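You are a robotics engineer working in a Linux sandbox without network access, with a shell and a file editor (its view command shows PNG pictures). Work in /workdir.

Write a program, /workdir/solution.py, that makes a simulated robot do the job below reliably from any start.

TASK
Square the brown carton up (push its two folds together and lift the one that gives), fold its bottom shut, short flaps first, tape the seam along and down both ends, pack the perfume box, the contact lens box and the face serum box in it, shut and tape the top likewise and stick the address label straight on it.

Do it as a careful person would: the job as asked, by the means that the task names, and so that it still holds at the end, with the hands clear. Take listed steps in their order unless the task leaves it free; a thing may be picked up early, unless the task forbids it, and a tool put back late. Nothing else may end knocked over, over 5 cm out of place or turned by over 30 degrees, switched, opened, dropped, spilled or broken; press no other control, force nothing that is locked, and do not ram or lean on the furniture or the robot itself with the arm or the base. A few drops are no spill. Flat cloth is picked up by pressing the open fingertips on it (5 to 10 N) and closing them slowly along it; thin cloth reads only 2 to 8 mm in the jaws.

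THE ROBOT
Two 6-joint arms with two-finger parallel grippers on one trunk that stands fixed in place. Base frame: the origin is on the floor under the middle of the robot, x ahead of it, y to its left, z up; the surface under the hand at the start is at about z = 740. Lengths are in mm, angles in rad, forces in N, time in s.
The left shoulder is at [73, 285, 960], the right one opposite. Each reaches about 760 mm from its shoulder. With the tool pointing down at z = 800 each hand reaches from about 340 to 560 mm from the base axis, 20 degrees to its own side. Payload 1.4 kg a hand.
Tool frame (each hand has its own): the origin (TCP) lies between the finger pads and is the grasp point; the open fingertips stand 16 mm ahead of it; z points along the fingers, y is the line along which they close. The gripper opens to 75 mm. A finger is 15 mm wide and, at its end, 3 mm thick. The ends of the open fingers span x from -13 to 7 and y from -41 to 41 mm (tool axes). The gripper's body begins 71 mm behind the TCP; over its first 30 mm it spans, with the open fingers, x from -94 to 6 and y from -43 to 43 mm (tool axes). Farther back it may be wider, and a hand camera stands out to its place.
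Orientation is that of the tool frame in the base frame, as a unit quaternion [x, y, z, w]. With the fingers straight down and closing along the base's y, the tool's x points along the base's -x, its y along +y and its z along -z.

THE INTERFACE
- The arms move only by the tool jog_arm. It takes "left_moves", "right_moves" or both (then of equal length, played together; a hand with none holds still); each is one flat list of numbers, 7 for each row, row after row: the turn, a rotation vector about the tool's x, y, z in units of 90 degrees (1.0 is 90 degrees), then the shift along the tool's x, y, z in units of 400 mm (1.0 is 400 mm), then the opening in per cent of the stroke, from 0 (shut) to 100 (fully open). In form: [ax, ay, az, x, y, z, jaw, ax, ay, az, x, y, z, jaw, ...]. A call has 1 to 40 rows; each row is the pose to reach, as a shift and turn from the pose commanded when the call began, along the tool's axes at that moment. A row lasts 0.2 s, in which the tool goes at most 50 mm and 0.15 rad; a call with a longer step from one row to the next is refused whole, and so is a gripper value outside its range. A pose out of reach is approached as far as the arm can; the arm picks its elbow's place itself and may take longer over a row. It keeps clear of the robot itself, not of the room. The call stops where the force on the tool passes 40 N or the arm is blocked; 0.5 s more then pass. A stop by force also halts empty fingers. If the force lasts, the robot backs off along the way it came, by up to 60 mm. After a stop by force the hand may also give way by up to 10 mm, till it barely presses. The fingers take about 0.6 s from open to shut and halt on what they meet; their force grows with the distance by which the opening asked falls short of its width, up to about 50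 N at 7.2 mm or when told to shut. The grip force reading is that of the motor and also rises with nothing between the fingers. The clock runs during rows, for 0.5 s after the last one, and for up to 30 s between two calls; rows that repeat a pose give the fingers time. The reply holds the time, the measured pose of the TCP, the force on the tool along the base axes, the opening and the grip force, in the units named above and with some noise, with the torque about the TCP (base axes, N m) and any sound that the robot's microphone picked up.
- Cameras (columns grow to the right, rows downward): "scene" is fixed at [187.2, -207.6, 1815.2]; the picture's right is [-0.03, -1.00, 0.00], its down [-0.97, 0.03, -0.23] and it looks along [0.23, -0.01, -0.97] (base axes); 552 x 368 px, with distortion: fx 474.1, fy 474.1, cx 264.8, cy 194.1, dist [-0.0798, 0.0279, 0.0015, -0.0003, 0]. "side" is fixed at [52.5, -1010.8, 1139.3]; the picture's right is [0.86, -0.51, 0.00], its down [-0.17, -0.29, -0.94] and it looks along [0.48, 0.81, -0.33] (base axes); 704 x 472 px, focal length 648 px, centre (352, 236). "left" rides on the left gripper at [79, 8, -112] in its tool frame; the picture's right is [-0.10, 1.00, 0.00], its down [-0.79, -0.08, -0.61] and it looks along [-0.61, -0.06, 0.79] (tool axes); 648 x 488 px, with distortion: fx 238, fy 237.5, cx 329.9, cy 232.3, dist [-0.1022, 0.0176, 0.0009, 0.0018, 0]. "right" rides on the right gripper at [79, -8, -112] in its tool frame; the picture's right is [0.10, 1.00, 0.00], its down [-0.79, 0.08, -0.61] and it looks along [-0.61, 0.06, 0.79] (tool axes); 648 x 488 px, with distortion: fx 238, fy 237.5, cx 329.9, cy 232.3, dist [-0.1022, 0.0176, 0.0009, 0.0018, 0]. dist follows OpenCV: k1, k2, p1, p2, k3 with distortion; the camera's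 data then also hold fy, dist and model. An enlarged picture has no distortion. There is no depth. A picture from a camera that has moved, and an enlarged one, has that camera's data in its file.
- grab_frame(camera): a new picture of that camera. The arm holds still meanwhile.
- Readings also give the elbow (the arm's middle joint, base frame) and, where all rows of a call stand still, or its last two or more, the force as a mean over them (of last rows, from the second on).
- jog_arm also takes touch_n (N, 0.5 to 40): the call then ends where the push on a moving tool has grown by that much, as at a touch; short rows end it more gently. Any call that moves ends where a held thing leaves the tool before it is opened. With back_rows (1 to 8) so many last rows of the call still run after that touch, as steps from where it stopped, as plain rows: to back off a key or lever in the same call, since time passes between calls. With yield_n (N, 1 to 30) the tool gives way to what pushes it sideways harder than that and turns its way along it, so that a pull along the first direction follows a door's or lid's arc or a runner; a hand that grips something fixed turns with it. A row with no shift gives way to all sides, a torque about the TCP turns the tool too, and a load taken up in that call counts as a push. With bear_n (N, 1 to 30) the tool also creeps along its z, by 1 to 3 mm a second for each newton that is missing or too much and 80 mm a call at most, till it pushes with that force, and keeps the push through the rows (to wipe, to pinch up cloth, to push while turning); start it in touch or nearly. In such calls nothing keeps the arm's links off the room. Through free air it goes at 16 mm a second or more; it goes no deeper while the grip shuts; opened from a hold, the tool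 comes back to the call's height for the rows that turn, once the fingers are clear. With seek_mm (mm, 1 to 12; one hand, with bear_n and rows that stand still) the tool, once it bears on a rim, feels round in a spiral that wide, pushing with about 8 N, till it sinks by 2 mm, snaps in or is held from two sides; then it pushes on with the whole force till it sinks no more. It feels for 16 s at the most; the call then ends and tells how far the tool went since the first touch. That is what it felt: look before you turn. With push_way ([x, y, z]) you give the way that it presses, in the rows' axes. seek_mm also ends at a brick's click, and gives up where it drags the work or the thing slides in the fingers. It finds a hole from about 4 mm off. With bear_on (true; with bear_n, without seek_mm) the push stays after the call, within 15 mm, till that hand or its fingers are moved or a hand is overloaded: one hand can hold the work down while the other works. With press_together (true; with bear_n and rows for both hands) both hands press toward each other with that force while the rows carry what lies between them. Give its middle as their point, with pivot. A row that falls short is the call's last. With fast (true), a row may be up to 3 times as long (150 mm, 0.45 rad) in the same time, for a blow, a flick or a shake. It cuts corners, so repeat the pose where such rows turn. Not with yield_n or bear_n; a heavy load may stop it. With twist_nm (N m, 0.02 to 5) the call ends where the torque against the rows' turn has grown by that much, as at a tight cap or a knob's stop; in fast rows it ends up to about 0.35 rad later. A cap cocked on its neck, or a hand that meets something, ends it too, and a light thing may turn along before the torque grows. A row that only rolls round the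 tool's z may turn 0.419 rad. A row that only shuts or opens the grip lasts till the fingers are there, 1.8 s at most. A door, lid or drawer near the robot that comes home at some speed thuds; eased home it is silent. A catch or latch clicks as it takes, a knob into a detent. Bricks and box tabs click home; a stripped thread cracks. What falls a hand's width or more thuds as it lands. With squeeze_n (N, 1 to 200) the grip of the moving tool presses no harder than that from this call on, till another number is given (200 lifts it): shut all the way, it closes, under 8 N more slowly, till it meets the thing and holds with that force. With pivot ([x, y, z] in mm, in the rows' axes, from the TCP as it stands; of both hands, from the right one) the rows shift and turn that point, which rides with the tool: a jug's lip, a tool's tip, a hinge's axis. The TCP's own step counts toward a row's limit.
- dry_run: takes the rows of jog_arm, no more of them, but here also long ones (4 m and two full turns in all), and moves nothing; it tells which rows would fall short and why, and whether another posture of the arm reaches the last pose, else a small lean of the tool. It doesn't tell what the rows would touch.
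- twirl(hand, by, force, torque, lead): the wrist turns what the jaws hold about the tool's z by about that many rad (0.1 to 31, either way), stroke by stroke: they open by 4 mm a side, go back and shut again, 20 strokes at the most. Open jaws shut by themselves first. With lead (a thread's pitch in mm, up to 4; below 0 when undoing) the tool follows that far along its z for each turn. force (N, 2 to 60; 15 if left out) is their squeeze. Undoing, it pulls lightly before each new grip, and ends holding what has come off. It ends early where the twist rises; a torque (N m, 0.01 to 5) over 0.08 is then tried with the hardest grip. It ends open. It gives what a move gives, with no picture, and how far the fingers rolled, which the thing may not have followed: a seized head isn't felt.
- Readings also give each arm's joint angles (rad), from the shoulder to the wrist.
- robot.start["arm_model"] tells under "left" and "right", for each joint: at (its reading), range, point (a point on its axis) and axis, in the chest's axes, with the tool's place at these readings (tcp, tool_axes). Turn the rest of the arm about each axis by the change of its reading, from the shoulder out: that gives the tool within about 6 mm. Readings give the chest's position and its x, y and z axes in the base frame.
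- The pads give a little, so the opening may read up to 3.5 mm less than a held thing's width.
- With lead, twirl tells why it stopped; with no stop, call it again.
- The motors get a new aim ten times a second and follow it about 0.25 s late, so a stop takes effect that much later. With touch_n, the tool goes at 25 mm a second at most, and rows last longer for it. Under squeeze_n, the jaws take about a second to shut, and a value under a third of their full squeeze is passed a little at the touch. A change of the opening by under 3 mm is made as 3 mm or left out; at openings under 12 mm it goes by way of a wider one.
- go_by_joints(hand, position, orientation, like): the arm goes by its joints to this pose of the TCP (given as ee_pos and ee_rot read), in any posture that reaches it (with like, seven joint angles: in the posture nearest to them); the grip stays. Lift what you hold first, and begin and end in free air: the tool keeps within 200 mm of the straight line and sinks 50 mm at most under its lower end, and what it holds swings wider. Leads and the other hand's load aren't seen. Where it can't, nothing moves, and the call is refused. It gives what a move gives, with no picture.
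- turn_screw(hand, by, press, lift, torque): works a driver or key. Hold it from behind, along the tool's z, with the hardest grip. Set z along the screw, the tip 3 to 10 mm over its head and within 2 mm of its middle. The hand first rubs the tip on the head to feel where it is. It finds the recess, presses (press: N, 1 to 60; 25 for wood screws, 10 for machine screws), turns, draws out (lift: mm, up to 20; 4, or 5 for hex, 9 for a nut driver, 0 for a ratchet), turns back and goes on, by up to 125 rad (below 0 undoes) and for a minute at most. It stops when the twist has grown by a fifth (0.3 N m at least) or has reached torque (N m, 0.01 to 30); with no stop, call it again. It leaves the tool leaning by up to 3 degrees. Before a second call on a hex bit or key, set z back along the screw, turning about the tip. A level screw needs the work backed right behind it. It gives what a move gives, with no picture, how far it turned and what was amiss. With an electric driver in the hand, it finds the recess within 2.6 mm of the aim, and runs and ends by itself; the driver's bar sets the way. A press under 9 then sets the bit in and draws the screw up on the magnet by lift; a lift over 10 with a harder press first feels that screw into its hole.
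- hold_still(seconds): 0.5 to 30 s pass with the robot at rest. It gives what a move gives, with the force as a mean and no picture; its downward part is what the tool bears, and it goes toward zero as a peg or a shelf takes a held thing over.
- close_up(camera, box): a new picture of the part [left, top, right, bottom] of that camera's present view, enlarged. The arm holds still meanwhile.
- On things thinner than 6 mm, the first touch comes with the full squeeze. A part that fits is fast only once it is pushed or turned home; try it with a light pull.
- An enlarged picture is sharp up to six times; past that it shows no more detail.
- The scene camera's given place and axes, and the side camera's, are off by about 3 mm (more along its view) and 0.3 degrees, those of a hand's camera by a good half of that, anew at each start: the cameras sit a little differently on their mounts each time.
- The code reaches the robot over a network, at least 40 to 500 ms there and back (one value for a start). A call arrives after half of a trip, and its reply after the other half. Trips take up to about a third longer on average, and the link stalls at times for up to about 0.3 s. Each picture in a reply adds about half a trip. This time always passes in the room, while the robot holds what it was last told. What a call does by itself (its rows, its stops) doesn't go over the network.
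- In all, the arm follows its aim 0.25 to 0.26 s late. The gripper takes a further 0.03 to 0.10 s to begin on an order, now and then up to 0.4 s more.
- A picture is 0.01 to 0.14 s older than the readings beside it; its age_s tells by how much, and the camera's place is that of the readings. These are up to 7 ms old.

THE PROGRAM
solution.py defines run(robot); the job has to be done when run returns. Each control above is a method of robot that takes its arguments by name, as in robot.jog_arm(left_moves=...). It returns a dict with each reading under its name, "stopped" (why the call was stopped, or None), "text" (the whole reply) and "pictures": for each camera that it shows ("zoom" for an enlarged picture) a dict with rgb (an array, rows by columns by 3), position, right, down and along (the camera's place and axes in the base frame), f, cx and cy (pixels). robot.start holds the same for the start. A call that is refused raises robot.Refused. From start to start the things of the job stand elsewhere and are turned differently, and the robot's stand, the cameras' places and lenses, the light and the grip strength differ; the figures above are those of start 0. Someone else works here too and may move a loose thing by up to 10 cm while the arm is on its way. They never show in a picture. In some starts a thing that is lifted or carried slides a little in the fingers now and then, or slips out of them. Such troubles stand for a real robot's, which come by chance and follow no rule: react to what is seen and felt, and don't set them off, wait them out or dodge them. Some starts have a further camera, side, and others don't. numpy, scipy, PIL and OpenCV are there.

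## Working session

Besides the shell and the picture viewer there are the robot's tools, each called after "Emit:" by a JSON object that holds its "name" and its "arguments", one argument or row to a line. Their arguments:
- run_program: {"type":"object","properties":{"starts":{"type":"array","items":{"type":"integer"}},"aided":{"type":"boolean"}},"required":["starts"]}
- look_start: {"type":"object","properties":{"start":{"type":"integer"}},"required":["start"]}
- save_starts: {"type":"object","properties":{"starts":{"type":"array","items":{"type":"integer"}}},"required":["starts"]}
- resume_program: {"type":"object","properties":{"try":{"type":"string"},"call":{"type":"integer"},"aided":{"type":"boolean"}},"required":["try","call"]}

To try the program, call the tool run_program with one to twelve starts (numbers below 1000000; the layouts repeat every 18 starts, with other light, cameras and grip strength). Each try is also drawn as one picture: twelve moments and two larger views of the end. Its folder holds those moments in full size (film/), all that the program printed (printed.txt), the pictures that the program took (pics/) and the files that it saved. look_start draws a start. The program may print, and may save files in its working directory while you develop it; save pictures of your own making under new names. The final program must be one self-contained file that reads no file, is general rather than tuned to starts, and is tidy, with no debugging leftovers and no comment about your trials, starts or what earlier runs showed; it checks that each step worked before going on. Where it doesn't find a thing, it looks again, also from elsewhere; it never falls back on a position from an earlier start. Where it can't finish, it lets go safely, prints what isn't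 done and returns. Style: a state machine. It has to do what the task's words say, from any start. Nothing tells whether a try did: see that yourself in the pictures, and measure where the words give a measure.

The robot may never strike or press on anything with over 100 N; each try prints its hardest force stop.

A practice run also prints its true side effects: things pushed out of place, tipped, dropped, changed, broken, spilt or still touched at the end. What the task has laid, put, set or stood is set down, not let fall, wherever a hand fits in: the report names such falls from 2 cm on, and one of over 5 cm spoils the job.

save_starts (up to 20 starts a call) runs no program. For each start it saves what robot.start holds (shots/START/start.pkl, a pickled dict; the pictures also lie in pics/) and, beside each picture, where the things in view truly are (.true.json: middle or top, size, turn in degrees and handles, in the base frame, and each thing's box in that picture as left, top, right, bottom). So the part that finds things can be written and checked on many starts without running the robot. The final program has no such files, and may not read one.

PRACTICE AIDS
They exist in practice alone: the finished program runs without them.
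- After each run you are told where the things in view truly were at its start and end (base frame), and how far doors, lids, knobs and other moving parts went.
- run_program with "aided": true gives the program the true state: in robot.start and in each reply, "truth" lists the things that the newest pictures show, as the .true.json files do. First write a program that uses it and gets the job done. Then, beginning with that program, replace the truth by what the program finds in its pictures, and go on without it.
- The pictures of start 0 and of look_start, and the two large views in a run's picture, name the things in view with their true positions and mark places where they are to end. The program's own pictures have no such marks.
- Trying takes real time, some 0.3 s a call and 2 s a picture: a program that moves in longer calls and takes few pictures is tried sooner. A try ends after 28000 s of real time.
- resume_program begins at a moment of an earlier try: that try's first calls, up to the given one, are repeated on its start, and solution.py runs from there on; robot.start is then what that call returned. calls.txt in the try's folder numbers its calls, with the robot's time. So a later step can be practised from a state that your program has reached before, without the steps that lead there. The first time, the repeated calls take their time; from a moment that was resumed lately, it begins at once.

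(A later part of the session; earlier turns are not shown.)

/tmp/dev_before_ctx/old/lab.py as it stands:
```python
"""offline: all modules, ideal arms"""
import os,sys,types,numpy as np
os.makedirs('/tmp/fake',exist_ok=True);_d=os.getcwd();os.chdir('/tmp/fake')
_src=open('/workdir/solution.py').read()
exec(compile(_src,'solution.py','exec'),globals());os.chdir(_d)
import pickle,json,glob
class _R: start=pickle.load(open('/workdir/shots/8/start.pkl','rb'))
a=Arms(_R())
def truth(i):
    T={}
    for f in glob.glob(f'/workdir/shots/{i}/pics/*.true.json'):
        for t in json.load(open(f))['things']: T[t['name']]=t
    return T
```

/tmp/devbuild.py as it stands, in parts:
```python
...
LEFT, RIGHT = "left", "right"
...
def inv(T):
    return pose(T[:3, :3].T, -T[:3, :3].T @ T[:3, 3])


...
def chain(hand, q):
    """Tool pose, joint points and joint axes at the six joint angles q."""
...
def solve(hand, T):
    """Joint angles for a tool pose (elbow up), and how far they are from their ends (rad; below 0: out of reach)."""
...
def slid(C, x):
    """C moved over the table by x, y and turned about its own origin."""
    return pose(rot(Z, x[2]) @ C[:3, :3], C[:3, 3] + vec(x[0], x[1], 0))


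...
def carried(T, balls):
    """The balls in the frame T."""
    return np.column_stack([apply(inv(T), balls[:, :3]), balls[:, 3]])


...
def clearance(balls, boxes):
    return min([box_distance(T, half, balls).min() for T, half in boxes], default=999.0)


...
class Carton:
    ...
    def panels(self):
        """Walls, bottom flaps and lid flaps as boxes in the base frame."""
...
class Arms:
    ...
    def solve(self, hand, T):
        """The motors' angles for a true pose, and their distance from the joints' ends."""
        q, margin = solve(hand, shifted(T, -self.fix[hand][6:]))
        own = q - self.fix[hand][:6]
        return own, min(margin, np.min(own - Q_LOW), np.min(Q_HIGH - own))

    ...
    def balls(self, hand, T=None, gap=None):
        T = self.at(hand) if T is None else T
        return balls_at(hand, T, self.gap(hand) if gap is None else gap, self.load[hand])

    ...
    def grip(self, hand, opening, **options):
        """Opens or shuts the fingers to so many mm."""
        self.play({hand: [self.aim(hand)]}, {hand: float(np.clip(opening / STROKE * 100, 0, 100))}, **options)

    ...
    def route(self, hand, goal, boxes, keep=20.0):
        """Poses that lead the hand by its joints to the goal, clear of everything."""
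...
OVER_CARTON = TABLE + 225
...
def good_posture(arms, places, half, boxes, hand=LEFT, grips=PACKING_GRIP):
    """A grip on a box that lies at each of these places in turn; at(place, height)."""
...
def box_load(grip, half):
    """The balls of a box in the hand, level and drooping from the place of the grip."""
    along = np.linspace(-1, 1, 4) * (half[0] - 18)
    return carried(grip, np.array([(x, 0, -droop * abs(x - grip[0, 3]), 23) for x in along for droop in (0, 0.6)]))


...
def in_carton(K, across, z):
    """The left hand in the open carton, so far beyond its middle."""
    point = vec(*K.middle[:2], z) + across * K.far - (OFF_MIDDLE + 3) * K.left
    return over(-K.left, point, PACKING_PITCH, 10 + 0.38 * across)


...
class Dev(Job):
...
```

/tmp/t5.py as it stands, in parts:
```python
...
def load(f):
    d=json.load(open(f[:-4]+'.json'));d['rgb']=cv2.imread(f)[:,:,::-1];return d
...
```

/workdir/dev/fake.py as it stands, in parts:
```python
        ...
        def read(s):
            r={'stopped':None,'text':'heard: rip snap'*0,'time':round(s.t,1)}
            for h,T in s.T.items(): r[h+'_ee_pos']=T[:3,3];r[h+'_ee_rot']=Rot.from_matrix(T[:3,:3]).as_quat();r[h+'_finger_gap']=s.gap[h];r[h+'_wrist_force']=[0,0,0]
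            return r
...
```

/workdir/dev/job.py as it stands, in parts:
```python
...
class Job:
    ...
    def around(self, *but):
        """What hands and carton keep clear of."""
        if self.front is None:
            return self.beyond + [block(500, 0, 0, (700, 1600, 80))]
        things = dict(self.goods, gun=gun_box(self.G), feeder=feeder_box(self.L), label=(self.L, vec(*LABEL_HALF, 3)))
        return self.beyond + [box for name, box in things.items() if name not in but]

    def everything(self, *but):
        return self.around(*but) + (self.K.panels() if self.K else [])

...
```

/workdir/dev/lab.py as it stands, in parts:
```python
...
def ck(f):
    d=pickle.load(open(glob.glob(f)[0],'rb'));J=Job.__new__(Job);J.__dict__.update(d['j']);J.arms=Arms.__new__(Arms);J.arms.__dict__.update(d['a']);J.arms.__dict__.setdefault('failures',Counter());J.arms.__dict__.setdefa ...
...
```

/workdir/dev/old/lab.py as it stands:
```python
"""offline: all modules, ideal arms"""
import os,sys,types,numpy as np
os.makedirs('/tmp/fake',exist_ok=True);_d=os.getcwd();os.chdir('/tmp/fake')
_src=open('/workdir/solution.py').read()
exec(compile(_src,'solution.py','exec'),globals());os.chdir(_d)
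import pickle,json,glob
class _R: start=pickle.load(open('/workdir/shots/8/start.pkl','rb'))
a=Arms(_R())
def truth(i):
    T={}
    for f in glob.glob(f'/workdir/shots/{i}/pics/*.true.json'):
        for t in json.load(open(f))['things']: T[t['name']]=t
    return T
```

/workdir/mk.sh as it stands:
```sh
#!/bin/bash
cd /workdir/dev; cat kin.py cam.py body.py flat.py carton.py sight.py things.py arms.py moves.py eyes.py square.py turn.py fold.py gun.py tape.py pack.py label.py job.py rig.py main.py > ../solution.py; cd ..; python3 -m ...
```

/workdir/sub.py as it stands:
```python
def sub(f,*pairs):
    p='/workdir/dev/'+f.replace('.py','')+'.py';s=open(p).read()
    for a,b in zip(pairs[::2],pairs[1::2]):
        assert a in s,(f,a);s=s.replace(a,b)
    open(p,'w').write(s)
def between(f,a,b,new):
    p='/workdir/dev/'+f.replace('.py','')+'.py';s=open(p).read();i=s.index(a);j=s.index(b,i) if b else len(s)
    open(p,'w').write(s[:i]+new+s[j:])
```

View /tmp/a.png

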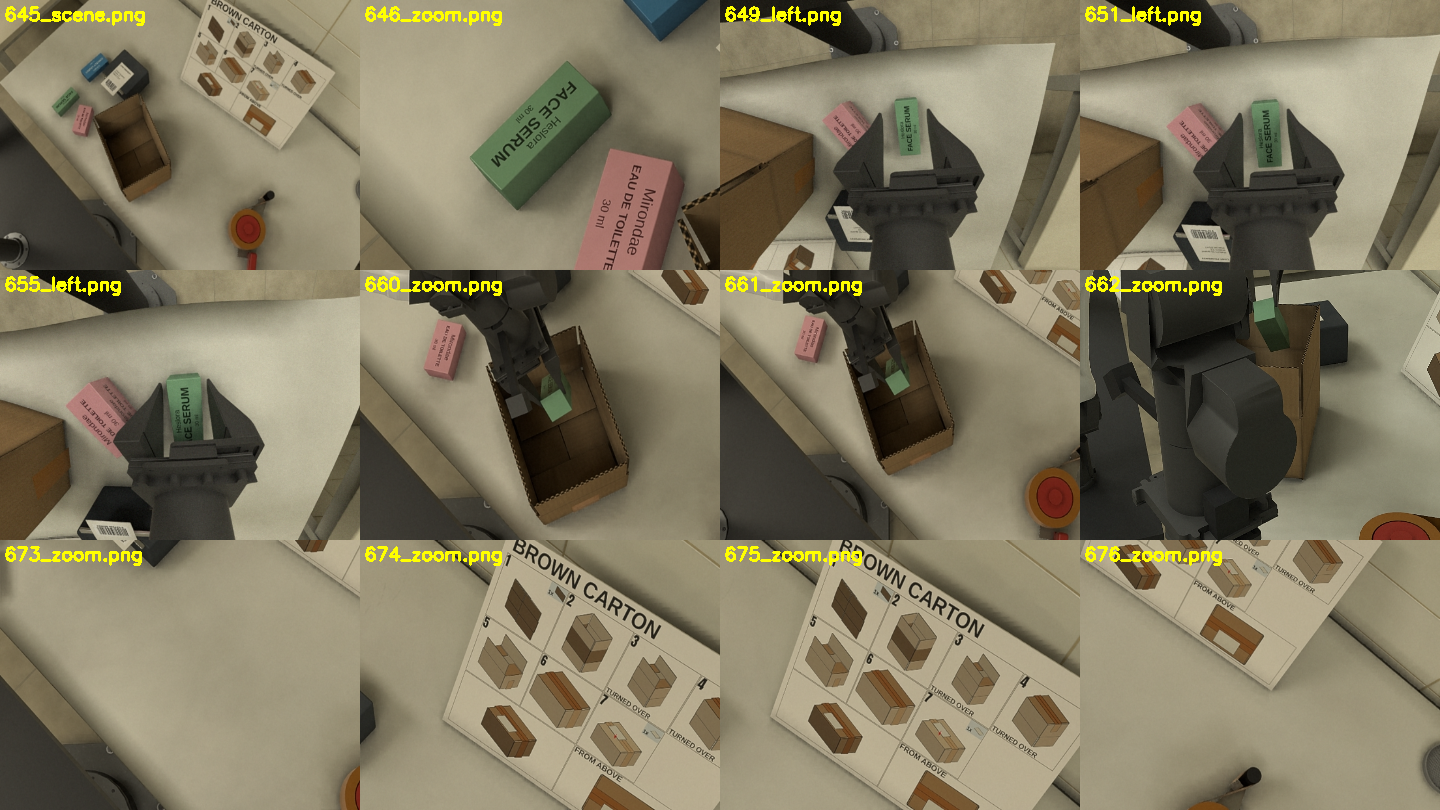

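```bash
cd /workdir && python3 - <<'EOF'
import cv2,numpy as np
r='runs/125_start9061/pics/'
a=cv2.imread(r+'660_zoom.png');b=cv2.imread(r+'662_zoom.png')
print(a.shape,b.shape)
a=cv2.resize(a[:a.shape[0]*2//3,a.shape[1]//8:a.shape[1]*7//8],(700,int(700*(a.shape[0]*2/3)/(a.shape[1]*.75))),interpolation=cv2.INTER_CUBIC)
b=b[:b.shape[0]//2,b.shape[1]//3:b.shape[1]*5//6];b=cv2.resize(b,(700,a.shape[0]),interpolation=cv2.INTER_CUBIC)
im=np.hstack([a,b]);im=np.clip((im/255.)**.65*255,0,255).astype(np.uint8)
cv2.imwrite('/tmp/a.png',im)
EOF
cat > /tmp/t.py <<'EOF'
exec(open('/workdir/dev/lab.py').read())
J=ck('runs/125_start9061/pack_587.ck')
arms=J.arms;K=J.K;name='face serum box'
B,half=J.goods[name]
print(B[:3,3],half,K.middle,K.yaw)
P=good_posture(arms,[B],half,J.everything(name));print(P.spare,P.at.args)
at=P.at
T=at(B,70)
arms.sent[LEFT]=chain(LEFT,arms.solve(LEFT,T)[0])[0]
arms.load[LEFT]=box_load(inv(B)@at(B),half)
arms.reading['left_finger_gap']=33
above=in_carton(K,12,OVER_CARTON)
boxes=J.around(name)+K.panels()
way=arms.route(LEFT,above,boxes,10)
for T in way[::2]:
    b=arms.balls(LEFT,T)
    print(T[:3,3].round(),round(clearance(b,K.panels()),1),round(clearance(carried(T,arms.load[LEFT]) if False else b[-8:],K.panels()),1),(b[-8:,2]-b[-8:,3]).min().round())
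print([ (T[2,3]+np.abs(T[2,:3])@h).round() for T,h in K.panels()])
EOF
python3 /tmp/t.py
```

```text
(372, 552, 3) (472, 704, 3)
[330. 260. 757.] [46. 17. 17.] [371.5 -55.1 792.2] -21.09999988540844
8 ((20.0, 30.0, -1, 0),)
[296. 259. 851.] 144.0 195.5 985.0
[286. 259. 882.] 145.1 206.7 1016.0
[273. 258. 911.] 149.6 220.3 1045.0
[258. 259. 939.] 157.1 235.8 1073.0
[240. 260. 966.] 169.0 253.1 1100.0
[252. 246. 965.] 158.7 250.2 1104.0
[264. 231. 965.] 146.4 247.5 1109.0
[276. 215. 965.] 133.1 245.2 1113.0
[288. 199. 966.] 118.2 243.2 1117.0
[299. 182. 966.] 101.3 241.4 1122.0
[309. 164. 968.] 84.1 239.8 1126.0
[319. 145. 969.] 66.5 238.5 1130.0
[328. 126. 971.] 50.6 237.6 1134.0
[337. 107. 974.] 38.2 237.1 1139.0
[344.  87. 977.] 30.7 237.1 1143.0
[351.  66. 981.] 29.7 237.7 1147.0
[357.  46. 985.] 27.8 238.9 1151.0
[362.  25. 990.] 25.7 240.7 1155.0
[366.   4. 996.] 24.5 243.2 1158.0
[ 369.  -17. 1001.] 29.3 246.4 1157.0
[ 371.  -38. 1008.] 39.7 250.2 1154.0
[ 372.  -59. 1014.] 54.2 254.7 1152.0
[ 371.  -80. 1021.] 57.9 259.7 1150.0
[ 372.  -91. 1013.] 49.0 250.7 1149.0
[372. -91. 989.] 34.0 227.2 1139.0
[371. -90. 965.] 28.8 203.4 1115.0
[np.float64(843.0), np.float64(839.0), np.float64(843.0), np.float64(839.0), np.float64(744.0), np.float64(747.0), np.float64(744.0), np.float64(747.0), np.float64(919.0), np.float64(916.0), np.float64(919.0), np.float64(916.0)]
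```

View /tmp/a.png

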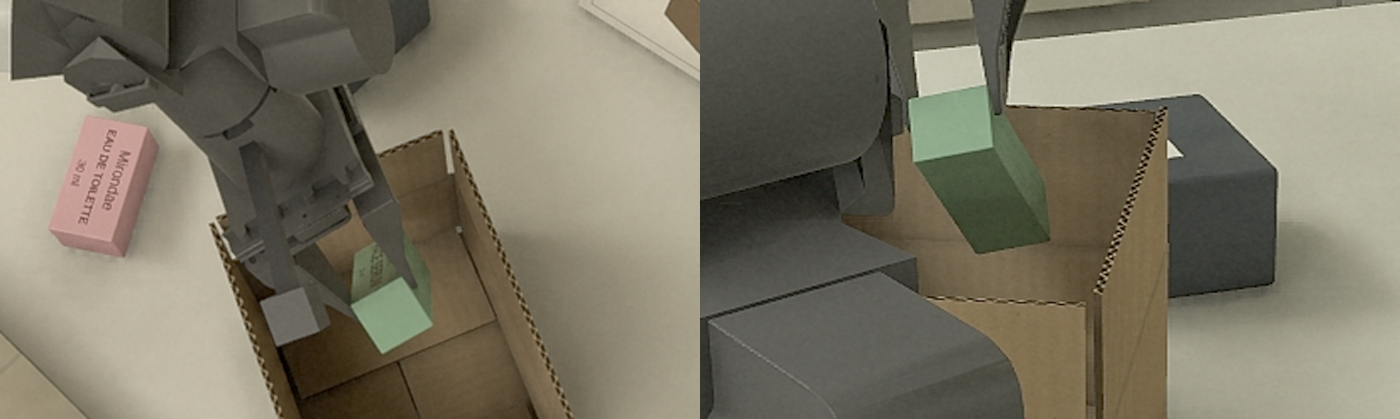

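```bash
cd /workdir && cat > /tmp/e.py <<'EOF'
from sub import *
sub('pack','''    """The balls of a box in the hand, level and drooping from the place of the grip."""
    along = np.linspace(-1, 1, 4) * (half[0] - 18)
    return carried(grip, np.array([(x, 0, -droop * abs(x - grip[0, 3]), 23) for x in along for droop in (0, 0.6)]))
''','''    """The balls of a box in the hand: level, drooping from the place of the grip, and hanging by its end if it has slid."""
    along, held = np.linspace(-1, 1, 4) * (half[0] - 18), grip[0, 3]
    drooping = [(x, 0, -droop * abs(x - held), 23) for x in along for droop in (0, 0.6)]
    return carried(grip, np.array(drooping + [(x, 0, grip[2, 3] - 68, 23) for x in (held, 0)]))
''')
EOF
PYTHONPATH=. python3 /tmp/e.py; cat > dev/main.py <<'EOF'
def run(robot):
    Dev(robot).run()
EOF
./mk.sh; cp solution.py /tmp/devbuild.py; python3 /tmp/t.py | cut -c1-60 | head -40; cat mc.sh; grep -n "^GOODS" -A3 dev/things.py; nproc
```

```text
[330. 260. 757.] [46. 17. 17.] [371.5 -55.1 792.2] -21.09999
8 ((20.0, 30.0, -1, 0),)
[296. 259. 851.] 144.0 195.5 985.0
[286. 259. 882.] 145.1 206.7 1016.0
[273. 258. 911.] 149.6 220.3 1045.0
[258. 259. 939.] 157.1 235.8 1073.0
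[240. 260. 966.] 169.0 253.1 1100.0
[255. 245. 970.] 158.0 254.0 1109.0
[270. 230. 975.] 145.6 255.5 1118.0
[283. 213. 980.] 129.3 257.5 1127.0
[296. 196. 985.] 110.8 259.8 1136.0
[309. 178. 990.] 90.6 262.3 1145.0
[320. 159. 996.] 71.0 265.0 1154.0
[ 331.  140. 1002.] 52.9 268.1 1163.0
[ 340.  121. 1008.] 37.7 271.5 1165.0
[ 349.  100. 1015.] 27.8 275.4 1162.0
[ 356.   80. 1022.] 23.0 279.7 1159.0
[ 362.   59. 1029.] 25.1 284.4 1156.0
[ 368.   39. 1037.] 33.5 289.6 1152.0
[ 371.   18. 1045.] 46.7 293.7 1149.0
[ 374.   -2. 1054.] 56.7 290.9 1145.0
[ 376.  -23. 1063.] 70.2 288.2 1141.0
[ 376.  -42. 1072.] 81.4 282.8 1137.0
[ 375.  -62. 1081.] 86.0 275.9 1132.0
[ 372.  -81. 1090.] 92.3 267.7 1127.0
[ 373.  -92. 1088.] 88.3 266.9 1127.0
[ 376.  -95. 1073.] 73.1 273.1 1131.0
[ 378.  -97. 1058.] 57.8 272.0 1134.0
[ 379.  -98. 1041.] 43.0 268.4 1138.0
[ 379.  -99. 1025.] 29.6 261.2 1141.0
[ 378.  -97. 1008.] 19.6 246.4 1143.0
[376. -95. 991.] 16.2 229.3 1141.0
[373. -92. 974.] 20.0 212.1 1124.0
[np.float64(843.0), np.float64(839.0), np.float64(843.0), np
#!/bin/bash
cd /workdir; OMP_NUM_THREADS=1 python3 dev/fake.py "$@" > /tmp/mc.txt 2>&1; cat /tmp/mc.txt
4:GOODS = {"face serum box": (GREEN, vec(92, 34, 34)), "contact lens box": (BLUE, vec(96, 44, 26)),
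5-         "perfume box": (PINK, vec(88, 46, 36))}
6-# The label's frame: origin in its middle, x along it away from the end that overhangs its feeder, z up.
7-LABEL_HALF, LABEL_LEVEL, FEEDER = vec(50, 30), 815.0, (vec(33, 0, -37.5), vec(60, 59, 37.5))
2
```

```bash
cd /workdir && sed -n 60,103p dev/fake.py | cut -c1-220; ls shots | tr '\n' ' '
```

```text
            if not s.label_held: pickle.dump(dict(a={**cut(s.arms),'reading':{k:v for k,v in s.arms.reading.items() if k!='pictures'}},j=cut(s)),open(f'{name}_{s.robot.n}.ck','wb'))
        def shot(s,t): pass
        def see_flat(s):
            s.park();K=s.K
            if K is not None and offset(K.T,s.flat)>3: d=N_(4,4,3);K=K.moved(K.middle[0]+d[0],K.middle[1]+d[1],K.yaw+d[2])
            s.K=K or opened(C);s.flat=s.K.T.copy()
        def calibrate(s):
            s.arms.fix={h:np.r_[N_(.6,.6,.5,1.5,1.5,2.2)*DEG,N_(7,6,3)] for h in HANDS};return s.survey
        def see_gun(s):
            s.park()
            if s.G is None: s.G=shifted(pose(rot(Z,guns[i][2]*DEG+1e-9),(*guns[i][:2],TABLE)) if i in guns else guess_gun(v),drift)
            s.G=slid(s.G,N_(2,2,1.5*DEG)+1e-9)
        def see_label(s): t=T['address label'];s.L=pose(rot(Z,(t['yaw']+90)*DEG+1e-9),t['centre'])
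        def see_good(s,n): s.park();t=T[n];s.goods.setdefault(n,(pose(rot(Z,t['yaw']*DEG),t['centre']),GOODS[n][1]/2))
    Sight.view=v
    def shove(B,balls,name):
        for _ in range(50):
            a_=rng.uniform(0,6.3);M=slid(B,(*(rng.uniform(40,100)*vec(np.cos(a_),np.sin(a_))),rng.uniform(-.3,.3)))
            if M[0,3]>edges[0]+50 and clearance(carried(inv(M),balls),J.everything(name))>3: log('!! someone',name,M[:2,3]);return M
        return B
    pk,gg,left=G['pick'],G['grasp_gun'],[1]
    def pick_(arms,eyes,hand,name,box,*a):
        if nz and left[0] and rng.random()<.12:
            left[0]=0;h=box[1];J.goods[name]=shove(box[0],np.array([(x*h[0],0,0,h[1]) for x in(-1,0,1)]),name),h;raise Trouble('gone')
        return pk(arms,eyes,hand,name,box,*a)
    def grasp_(arms,eyes,Gn,*a):
        if nz and left[0] and rng.random()<.12:
            left[0]=0;J.G=shove(Gn,GUN_BALLS,'gun');raise Trouble('gone')
        return gg(arms,eyes,Gn,*a)
    G['pick'],G['grasp_gun']=pick_,grasp_;G['print']=lambda *a,**k:k and print(*a,**k)
    nd=G['need']
    def need_(p,what,least=TIGHT):
        if p.spare<0: log('!! need',what,round(p.spare))
        return nd(p,what,least)
    G['need']=need_
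    F=Fake();J=F.job=Off(F);F.T={h:J.arms.sent[h].copy() for h in HANDS};F.gap={h:75 for h in HANDS};F.t=0
    try: J.run()
    except Exception: log('!!',traceback.format_exc()[-600:])
    L=open('log.txt').read().split('\n')
    if os.environ.get('V'): return '\n'.join(l for l in L if not l.startswith(('  . fold','  . roller','  . swing','  . long','  . short')))
    bad=[l[3:].split(" ['")[0] for l in L if l.startswith('!!') and ' gone ' not in l];short=[f'{b}'+(f' x{bad.count(b)}' if bad.count(b)>1 else '') for b in dict.fromkeys(bad)]
    return f'{case} L{i} {"FAIL " if J.undone() else ""}{F.t:.0f}s '+' | '.join(short)[:330] if J.undone() or any(not b.startswith('someone') for b in bad) else ''
with Pool(min(os.cpu_count(),9),maxtasksperchild=1) as p:
    for r in p.imap(one,[int(x) for x in sys.argv[1:]] or range(18)): r and print(r,flush=True)
0 1 10 11 12 13 14 15 16 17 2 3 4 5 6 7 8 9 
```

```bash
cd /workdir && time timeout 570 ./mc.sh $(seq 0 17)
```

```text
real	7m53.984s
user	14m50.449s
sys	0m1.719s
```

```bash
cd /workdir && cat dev/main.py && python3 final.py && cp solution.py final_f.py && wc -l solution.py && grep -nE "note\(|keep\(|Dev|pickle|open\(|truth" solution.py | head; awk '{ if (length($0)>140) print FILENAME": "FNR }' solution.py; diff final_e.py final_f.py | grep -c '^[<>]'; diff final_e.py final_f.py | cut -c1-150 | head -190
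```

```text
def run(robot):
    Dev(robot).run()
undefined set()
unused set()
twice []
3514 lines; longest 140
3513 solution.py
107
979c979
<                 self.adrift.clear()
---
>                 self.adrift.update(HANDS)
991c991
<         """After a row that fell short the robot's aim isn't known; in free air this gives it a known one."""
---
>         """After a stop, or a row that fell short, the robot's aim isn't known well; in free air this gives it a known one."""
1502a1503,1508
>     def check(self, short):
>         """Ends the try if the fingertips have come nearer by more than the board and the arms give."""
>         if short > 35:
>             self.arms.failures["fold"] += 1
>             raise Trouble("the fingertips have slipped over a fold")
> 
1515a1522,1523
>         if self.stop:
>             self.check(WIDE - self.fold()[0])
1543c1551
<         level = self.zero[2] + height
---
>         level = self.zero[2] + height - 0.8 * min(self.arms.failures["fold"], 2)
1549a1558
>             self.check(LONG + WIDE - self.tip(RIGHT)[0] + self.tip(LEFT)[0])
2167a2177,2209
> def drag_posture(arms, G, goal, boxes):
>     """Fingertips on either side of the knob on the roll's hub; at(gun, height)."""
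> 
>     def at(option, gun, up=0):
>         pitch, heading = option
>         return placed(over(rot(Z, heading * DEG + 1e-9)[:, 0], ROLL, pitch)[:3, :3], apply(gun, ROLL) + up * Z, TIP)
> 
>     def steps(at):
>         return [(at(M, up), beside_gun(M, boxes), boxes) for M, up in (*product((G, goal), (0, 50)), (blend(G, goal, 0.5), 0))]
> 
>     return choose(arms, RIGHT, at, choices((0, -15, 15, -30, 30, -45, 45), (180, 135, -135, 90, -90, 45, -45, 0)), steps, 44, 8)
> 
> 
> def drag_gun(arms, G, goal, boxes):
>     """Presses on the roll and drags the gun over the table."""
>     at = need(drag_posture(arms, G, goal, boxes), "drag the tape gun")
>     with trying(arms, RIGHT, at):
>         arms.grip(RIGHT, 44, squeeze_n=200)
>         arms.travel(RIGHT, at(G, 50), beside_gun(G, boxes) + [gun_box(G)], keep=15, guarded=False)
>         arms.move(RIGHT, at(G, 10), speed=50)
>         arms.settle({RIGHT: at(G, 10)}, 1.5)
>         touch_down(arms, {RIGHT: at(G)}, 8)
>         arms.grip(RIGHT, 0)
>         for s in np.linspace(0, 1, 11)[1:]:
>             T = at(blend(G, goal, s))
>             if abs(arms.miss(RIGHT, T)[2]) > 12:
>                 raise Trouble("the fingertips aren't on the tape gun's roll")
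>             arms.move(RIGHT, bearing(arms, RIGHT, T, 8 * unit(goal[:3, 3] - G[:3, 3]) - 14 * Z), speed=40)
>         arms.move(RIGHT, arms.at(RIGHT), speed=40)
>     arms.grip(RIGHT, 44)
>     arms.back_off(RIGHT, Z)
> 
> 
2462,2464c2504,2507
<     """The balls of a box in the hand, level and drooping from the place of the grip."""
<     along = np.linspace(-1, 1, 4) * (half[0] - 18)
<     return carried(grip, np.array([(x, 0, -droop * abs(x - grip[0, 3]), 23) for x in along for droop in (0, 0.6)]))
---
>     """The balls of a box in the hand: level, drooping from the place of the grip, and hanging by its end if it has slid."""
>     along, held = np.linspace(-1, 1, 4) * (half[0] - 18), grip[0, 3]
>     drooping = [(x, 0, -droop * abs(x - held), 23) for x in along for droop in (0, 0.6)]
>     return carried(grip, np.array(drooping + [(x, 0, grip[2, 3] - 68, 23) for x in (held, 0)]))
2762a2806
> DRAGS = choices((-100, -60, -140, -180, -20, 50, 100), (-120, -60, -180, 0, -240, 70))
2904,2905c2948,2952
<     def see(self, skew=0, flaps=0):
<         """Finds the opened carton again; its skew and its upper flaps may be off by about so many degrees."""
---
>     def see(self, skew=0, flaps=0, may_topple=False):
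>         """Finds the opened carton again; its skew and its upper flaps may be off by about so many degrees.
> 
>         The outline hardly tells a lying carton from a standing one, so these are compared if it may have toppled.
>         """
2911c2958
<         for wide in (False, False, True, False, True):
---
>         for wide in (may_topple, False, True, False, True):
2913c2960
<             before, (K, _) = K, max(map(fit, rough_cartons(sight, self.K) if wide else [K]), key=lambda found: found[1])
---
>             before, (K, _) = K, max(map(fit, [K, *rough_cartons(sight, self.K)] if wide else [K]), key=lambda found: found[1])
2996c3043
<         self.see(10 * (not self.taped), 10)
---
>         self.see(10 * (not self.taped), 10, may_topple=True)
3047,3049c3094,3100
<         self.G, _ = best([blend(G, goal, s) for s in (1, 0.75, 0.5, 0.3)], lambda M: shove_posture(arms, G, M, boxes).spare, 0.5)
<         lay = shove_gun(arms, self.eyes, G, self.G, boxes)
<         self.gun_home = lay if self.gun_home is None else self.gun_home
---
>         M, room = best([blend(G, goal, s) for s in (1, 0.75, 0.5, 0.3)], lambda M: shove_posture(arms, G, M, boxes).spare, 0.5)
>         if room < TIGHT:
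>             self.drag(goal)
>         else:
>             self.G = M
>             G = shove_gun(arms, self.eyes, G, M, boxes)
>         self.gun_home = G if self.gun_home is None else self.gun_home
3051a3103,3121
>     def drag(self, goal):
>         """Drags a gun whose handle can't be taken to a place from which it can be moved on toward the goal."""
>         arms, G, boxes = self.arms, self.G, self.everything("gun")
> 
>         def room_at(M, boxes):
>             return clearance(carried(inv(M), GUN_BALLS), boxes)
> 
>         def spare(M):
>             return least(lambda: apply(M, GUN_BALLS[:, :3])[:, 0].min() - self.front - 30, lambda: room_at(M, boxes),
>                          lambda: min(room_at(blend(G, M, s), beside_gun(G, boxes)) for s in (0.25, 0.5, 0.75)) + 3,
>                          lambda: drag_posture(arms, G, M, boxes).spare,
>                          lambda: shove_posture(arms, M, blend(M, goal, 0.3), boxes).spare - 3)
> 
>         M, room = best((shifted(G, vec(dx, dy, 0)) for dx, dy in DRAGS), spare)
>         if room < TIGHT - 3:
>             raise Trouble("no room to move the tape gun")
>         drag_gun(arms, G, M, boxes)
>         self.G = M
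> 
3192c3262
<         self.attempt("square the carton")
---
>         self.attempt("square the carton", 8)
3231a3302,3304
>         if self.gun_taken is not None and offset(self.G, self.gun_taken) > 60 and self.counts["fetch the gun"] < 2:
>             self.counts["fetch the gun"] += 1
>             self.ready_gun()
3297c3370
<         self.see()
---
>         self.see(may_topple=True)
3423c3496
<             self.see(8 * (not self.taped), 25)
---
>             self.see(8 * (not self.taped), 25, state in (self.stand_up, self.turn_over) or self.carrier()[0] is carry_by_flap)
```

Emit:
{"name": "run_program", "arguments": {
  "starts": [9065,9066,9067,9068,9069,9070,9071,9072,9073,9074,9075,9076]
}}

```text
start 9065: the program ran to its end; ended at 1811 s after 956 calls; force stops 0; side effects: none; picture: runs/126_start9065/film.png
truly, at the start (base frame, mm): brown carton middle [440.0, -175.0, 742.0], turned -86.0 degrees; perfume box middle [399.0, 2.0, 758.0], turned -91.0 degrees; brown carton inside top [396.0, -178.0, 818.0], turned -86.0 degrees; contact lens box middle [464.0, 203.0, 753.0], turned -175.0 degrees; face serum box middle [294.0, 295.0, 757.0], turned 16.0 degrees; address label middle [498.0, 100.0, 815.0], turned -90.0 degrees; brown carton left bottom flap middle [354.0, -151.0, 748.0], turned to 0.0 degrees (shut 90.0, open 0.0); brown carton front bottom flap middle [352.0, -181.0, 742.0], turned to 0.0 degrees (shut 90.0, open 0.0); brown carton left wall middle [438.0, -145.0, 748.0], turned to 2.0 degrees (shut 90.0, open 0.0); brown carton back bottom flap middle [363.0, -331.0, 751.0], turned to 0.0 degrees (shut 90.0, open 0.0); brown carton back wall middle [451.0, -324.0, 751.0], turned to 178.0 degrees (shut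 90.0, open 0.0); brown carton right bottom flap middle [369.0, -360.0, 744.0], turned to -0.0 degrees (shut 90.0, open 0.0); brown carton left top flap middle [523.0, -138.0, 748.0], turned to 0.0 degrees (shut 90.0, open 0.0); brown carton front top flap middle [529.0, -168.0, 742.0], turned to 0.0 degrees (shut 90.0, open 0.0); brown carton right wall middle [454.0, -354.0, 744.0], turned to 2.0 degrees (shut 90.0, open 0.0); brown carton back top flap middle [540.0, -318.0, 751.0], turned to 0.0 degrees (shut 90.0, open 0.0)
truly, at the end (base frame, mm): brown carton middle [428.0, -95.0, 792.0], turned -53.0 degrees; perfume box middle [378.0, -142.0, 765.0], turned 127.0 degrees; brown carton inside top [367.0, -141.0, 748.0], turned -53.0 degrees; contact lens box middle [331.0, -180.0, 760.0], turned -52.0 degrees; face serum box middle [417.0, -112.0, 764.0], turned 127.0 degrees; address label middle [340.0, -167.0, 845.0], turned -143.0 degrees; red tape gun middle [415.0, -530.0, 769.0], turned 21.0 degrees
truly, parts that move: brown carton left bottom flap turns from 90 (shut) to 0 (open) degrees: 0 at the start, 0 to 140.3 on the way, 89.7 at the end; brown carton front bottom flap turns from 90 (shut) to 0 (open) degrees: 0 at the start, -24.5 to 90.3 on the way, 90 at the end; brown carton left wall turns from 90 (shut) to 0 (open) degrees: 2 at the start, 2 to 135 on the way, 88.9 at the end; brown carton back bottom flap turns from 90 (shut) to 0 (open) degrees: 0 at the start, -28 to 90.3 on the way, 90 at the end; brown carton back wall turns from 90 (shut) to 0 (open) degrees: 178 at the start, 45 to 178 on the way, 91.1 at the end; brown carton right bottom flap turns from 90 (shut) to 0 (open) degrees: -0 at the start, -0 to 147.3 on the way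, 89.7 at the end; brown carton left top flap turns from 90 (shut) to 0 (open) degrees: 0 at the start, -1.5 to 143.8 on the way, 89.9 at the end; brown carton front top flap turns from 90 (shut) to 0 (open) degrees: 0 at the start, -30.6 to 90.3 on the way, 90.2 at the end
pack: the hand has met a flap
The carton is packed, taped and labelled.

start 9066: the program ran to its end; ended at 1645 s after 915 calls; force stops 0; side effects: none; picture: runs/126_start9066/film.png
truly, at the start (base frame, mm): brown carton middle [500.0, -165.0, 742.0], turned -90.0 degrees; perfume box middle [496.0, 4.0, 758.0], turned 176.0 degrees; brown carton inside top [455.0, -165.0, 818.0], turned -90.0 degrees; contact lens box middle [351.0, 127.0, 753.0], turned -99.0 degrees; face serum box middle [523.0, 157.0, 757.0], turned -99.0 degrees; address label middle [598.0, 50.0, 815.0], turned -90.0 degrees; brown carton left bottom flap middle [415.0, -135.0, 748.0], turned to 0.0 degrees (shut 90.0, open 0.0); brown carton front bottom flap middle [411.0, -165.0, 742.0], turned to 0.0 degrees (shut 90.0, open 0.0); brown carton back bottom flap middle [411.0, -315.0, 751.0], turned to 0.0 degrees (shut 90.0, open 0.0); brown carton left wall middle [500.0, -135.0, 748.0], turned to 2.0 degrees (shut 90.0, open 0.0); brown carton right bottom flap middle [415.0, -345.0, 744.0], turned to -0.0 degrees (shut 90.0, open 0.0); brown carton back wall middle [500.0, -315.0, 751.0], turned to 178.0 degrees (shut 90.0, open 0.0); brown carton right wall middle [500.0, -345.0, 744.0], turned to 2.0 degrees (shut 90.0, open 0.0); brown carton left top flap middle [585.0, -135.0, 748.0], turned to 0.0 degrees (shut 90.0, open 0.0); brown carton front top flap middle [589.0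, -165.0, 742.0], turned to 0.0 degrees (shut 90.0, open 0.0); brown carton back top flap middle [589.0, -315.0, 751.0], turned to 0.0 degrees (shut 90.0, open 0.0)
truly, at the end (base frame, mm): brown carton middle [442.0, -95.0, 792.0], turned -54.0 degrees; perfume box middle [388.0, -141.0, 765.0], turned -53.0 degrees; brown carton inside top [380.0, -140.0, 748.0], turned -54.0 degrees; contact lens box middle [343.0, -179.0, 760.0], turned -54.0 degrees; face serum box middle [430.0, -112.0, 764.0], turned -53.0 degrees; address label middle [346.0, -164.0, 845.0], turned -143.0 degrees; red tape gun middle [524.0, -577.0, 769.0], turned 11.0 degrees
truly, parts that move: brown carton left bottom flap turns from 90 (shut) to 0 (open) degrees: 0 at the start, 0 to 137.9 on the way, 89.7 at the end; brown carton front bottom flap turns from 90 (shut) to 0 (open) degrees: 0 at the start, -25.1 to 90.3 on the way, 90 at the end; brown carton back bottom flap turns from 90 (shut) to 0 (open) degrees: 0 at the start, -29.4 to 90.3 on the way, 90 at the end; brown carton left wall turns from 90 (shut) to 0 (open) degrees: 2 at the start, 2 to 135 on the way, 89.1 at the end; brown carton right bottom flap turns from 90 (shut) to 0 (open) degrees: -0 at the start, -0 to 149.9 on the way, 89.7 at the end; brown carton back wall turns from 90 (shut) to 0 (open) degrees: 178 at the start, 45 to 178 on the way, 90.9 at the end; brown carton right wall turns from 90 (shut) to 0 (open) degrees: 2 at the start, 2 to 135 on the way, 89.1 at the end; brown carton left top flap turns from 90 (shut) to 0 (open) degrees: 0 at the start, -0.2 to 137.9 on the way, 89.9 at the end
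The carton is packed, taped and labelled.

start 9067: the program ran to its end; ended at 1772 s after 952 calls; force stops 0; side effects: none; picture: runs/126_start9067/film.png
truly, at the start (base frame, mm): brown carton middle [391.0, -84.0, 742.0], turned -94.0 degrees; perfume box middle [283.0, 91.0, 758.0], turned 157.0 degrees; brown carton inside top [347.0, -81.0, 818.0], turned -94.0 degrees; contact lens box middle [262.0, 260.0, 753.0], turned -52.0 degrees; face serum box middle [423.0, 329.0, 757.0], turned -43.0 degrees; address label middle [500.0, 161.0, 815.0], turned -72.0 degrees; brown carton left bottom flap middle [308.0, -48.0, 748.0], turned to 0.0 degrees (shut 90.0, open 0.0); brown carton front bottom flap middle [302.0, -78.0, 742.0], turned to 0.0 degrees (shut 90.0, open 0.0); label feeder middle [532.0, 171.0, 777.0], turned -72.0 degrees; brown carton left wall middle [393.0, -54.0, 748.0], turned to 2.0 degrees (shut 90.0, open 0.0); brown carton back bottom flap middle [292.0, -228.0, 751.0], turned to 0.0 degrees (shut 90.0, open 0.0); brown carton right bottom flap middle [294.0, -258.0, 744.0], turned to -0.0 degrees (shut 90.0, open 0.0); brown carton back wall middle [381.0, -234.0, 751.0], turned to 178.0 degrees (shut 90.0, open 0.0); brown carton left top flap middle [478.0, -60.0, 748.0], turned to 0.0 degrees (shut 90.0, open 0.0); brown carton front top flap middle [480.0, -90.0, 742.0], turned to 0.0 degrees (shut 90.0, open 0.0); brown carton back top flap middle [469.0, -240.0, 751.0], turned to 0.0 degrees (shut 90.0, open 0.0)
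truly, at the end (base frame, mm): brown carton middle [445.0, -113.0, 792.0], turned -62.0 degrees; perfume box middle [383.0, -146.0, 765.0], turned 118.0 degrees; brown carton inside top [377.0, -149.0, 748.0], turned -62.0 degrees; contact lens box middle [333.0, -177.0, 760.0], turned 117.0 degrees; face serum box middle [429.0, -128.0, 764.0], turned 117.0 degrees; address label middle [337.0, -168.0, 845.0], turned -152.0 degrees; red tape gun middle [427.0, -476.0, 769.0], turned 2.0 degrees
truly, parts that move: brown carton left bottom flap turns from 90 (shut) to 0 (open) degrees: 0 at the start, 0 to 141.7 on the way, 89.7 at the end; brown carton front bottom flap turns from 90 (shut) to 0 (open) degrees: 0 at the start, -25.5 to 90.3 on the way, 90 at the end; brown carton left wall turns from 90 (shut) to 0 (open) degrees: 2 at the start, 2 to 135 on the way, 88.8 at the end; brown carton back bottom flap turns from 90 (shut) to 0 (open) degrees: 0 at the start, -14.6 to 90.3 on the way, 90 at the end; brown carton right bottom flap turns from 90 (shut) to 0 (open) degrees: -0 at the start, -0 to 145.2 on the way, 89.7 at the end; brown carton back wall turns from 90 (shut) to 0 (open) degrees: 178 at the start, 45 to 178 on the way, 91.2 at the end; brown carton left top flap turns from 90 (shut) to 0 (open) degrees: 0 at the start, 0 to 139.5 on the way, 89.9 at the end; brown carton front top flap turns from 90 (shut) to 0 (open) degrees: 0 at the start, -27.2 to 90.3 on the way, 90.2 at the end
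The carton is packed, taped and labelled.

start 9068: the program ran to its end; ended at 1806 s after 933 calls; force stops 0; side effects: none; picture: runs/126_start9068/film.png
truly, at the start (base frame, mm): brown carton middle [468.0, -109.0, 742.0], turned -93.0 degrees; perfume box middle [389.0, 73.0, 758.0], turned -172.0 degrees; brown carton inside top [423.0, -107.0, 818.0], turned -93.0 degrees; contact lens box middle [380.0, 244.0, 753.0], turned -25.0 degrees; face serum box middle [264.0, 29.0, 757.0], turned -47.0 degrees; address label middle [506.0, 112.0, 815.0], turned -71.0 degrees; brown carton left bottom flap middle [385.0, -74.0, 748.0], turned to 0.0 degrees (shut 90.0, open 0.0); brown carton front bottom flap middle [379.0, -104.0, 742.0], turned to 0.0 degrees (shut 90.0, open 0.0); brown carton back bottom flap middle [371.0, -254.0, 751.0], turned to 0.0 degrees (shut 90.0, open 0.0); brown carton left wall middle [470.0, -79.0, 748.0], turned to 2.0 degrees (shut 90.0, open 0.0); brown carton right bottom flap middle [373.0, -284.0, 744.0], turned to -0.0 degrees (shut 90.0, open 0.0); brown carton back wall middle [460.0, -259.0, 751.0], turned to 178.0 degrees (shut 90.0, open 0.0); label feeder middle [537.0, 123.0, 777.0], turned -71.0 degrees; brown carton right wall middle [458.0, -289.0, 744.0], turned to 2.0 degrees (shut 90.0, open 0.0); brown carton left top flap middle [554.0, -83.0, 748.0], turned to 0.0 degrees (shut 90.0, open 0.0); brown carton front top flap middle [557.0, -114.0, 742.0], turned to 0.0 degrees (shut 90.0, open 0.0)
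truly, at the end (base frame, mm): brown carton middle [436.0, -120.0, 792.0], turned -53.0 degrees; perfume box middle [386.0, -172.0, 765.0], turned -52.0 degrees; brown carton inside top [375.0, -167.0, 748.0], turned -53.0 degrees; contact lens box middle [339.0, -206.0, 760.0], turned 127.0 degrees; face serum box middle [422.0, -136.0, 764.0], turned 128.0 degrees; address label middle [343.0, -190.0, 846.0], turned -142.0 degrees; red tape gun middle [461.0, -512.0, 769.0], turned 12.0 degrees
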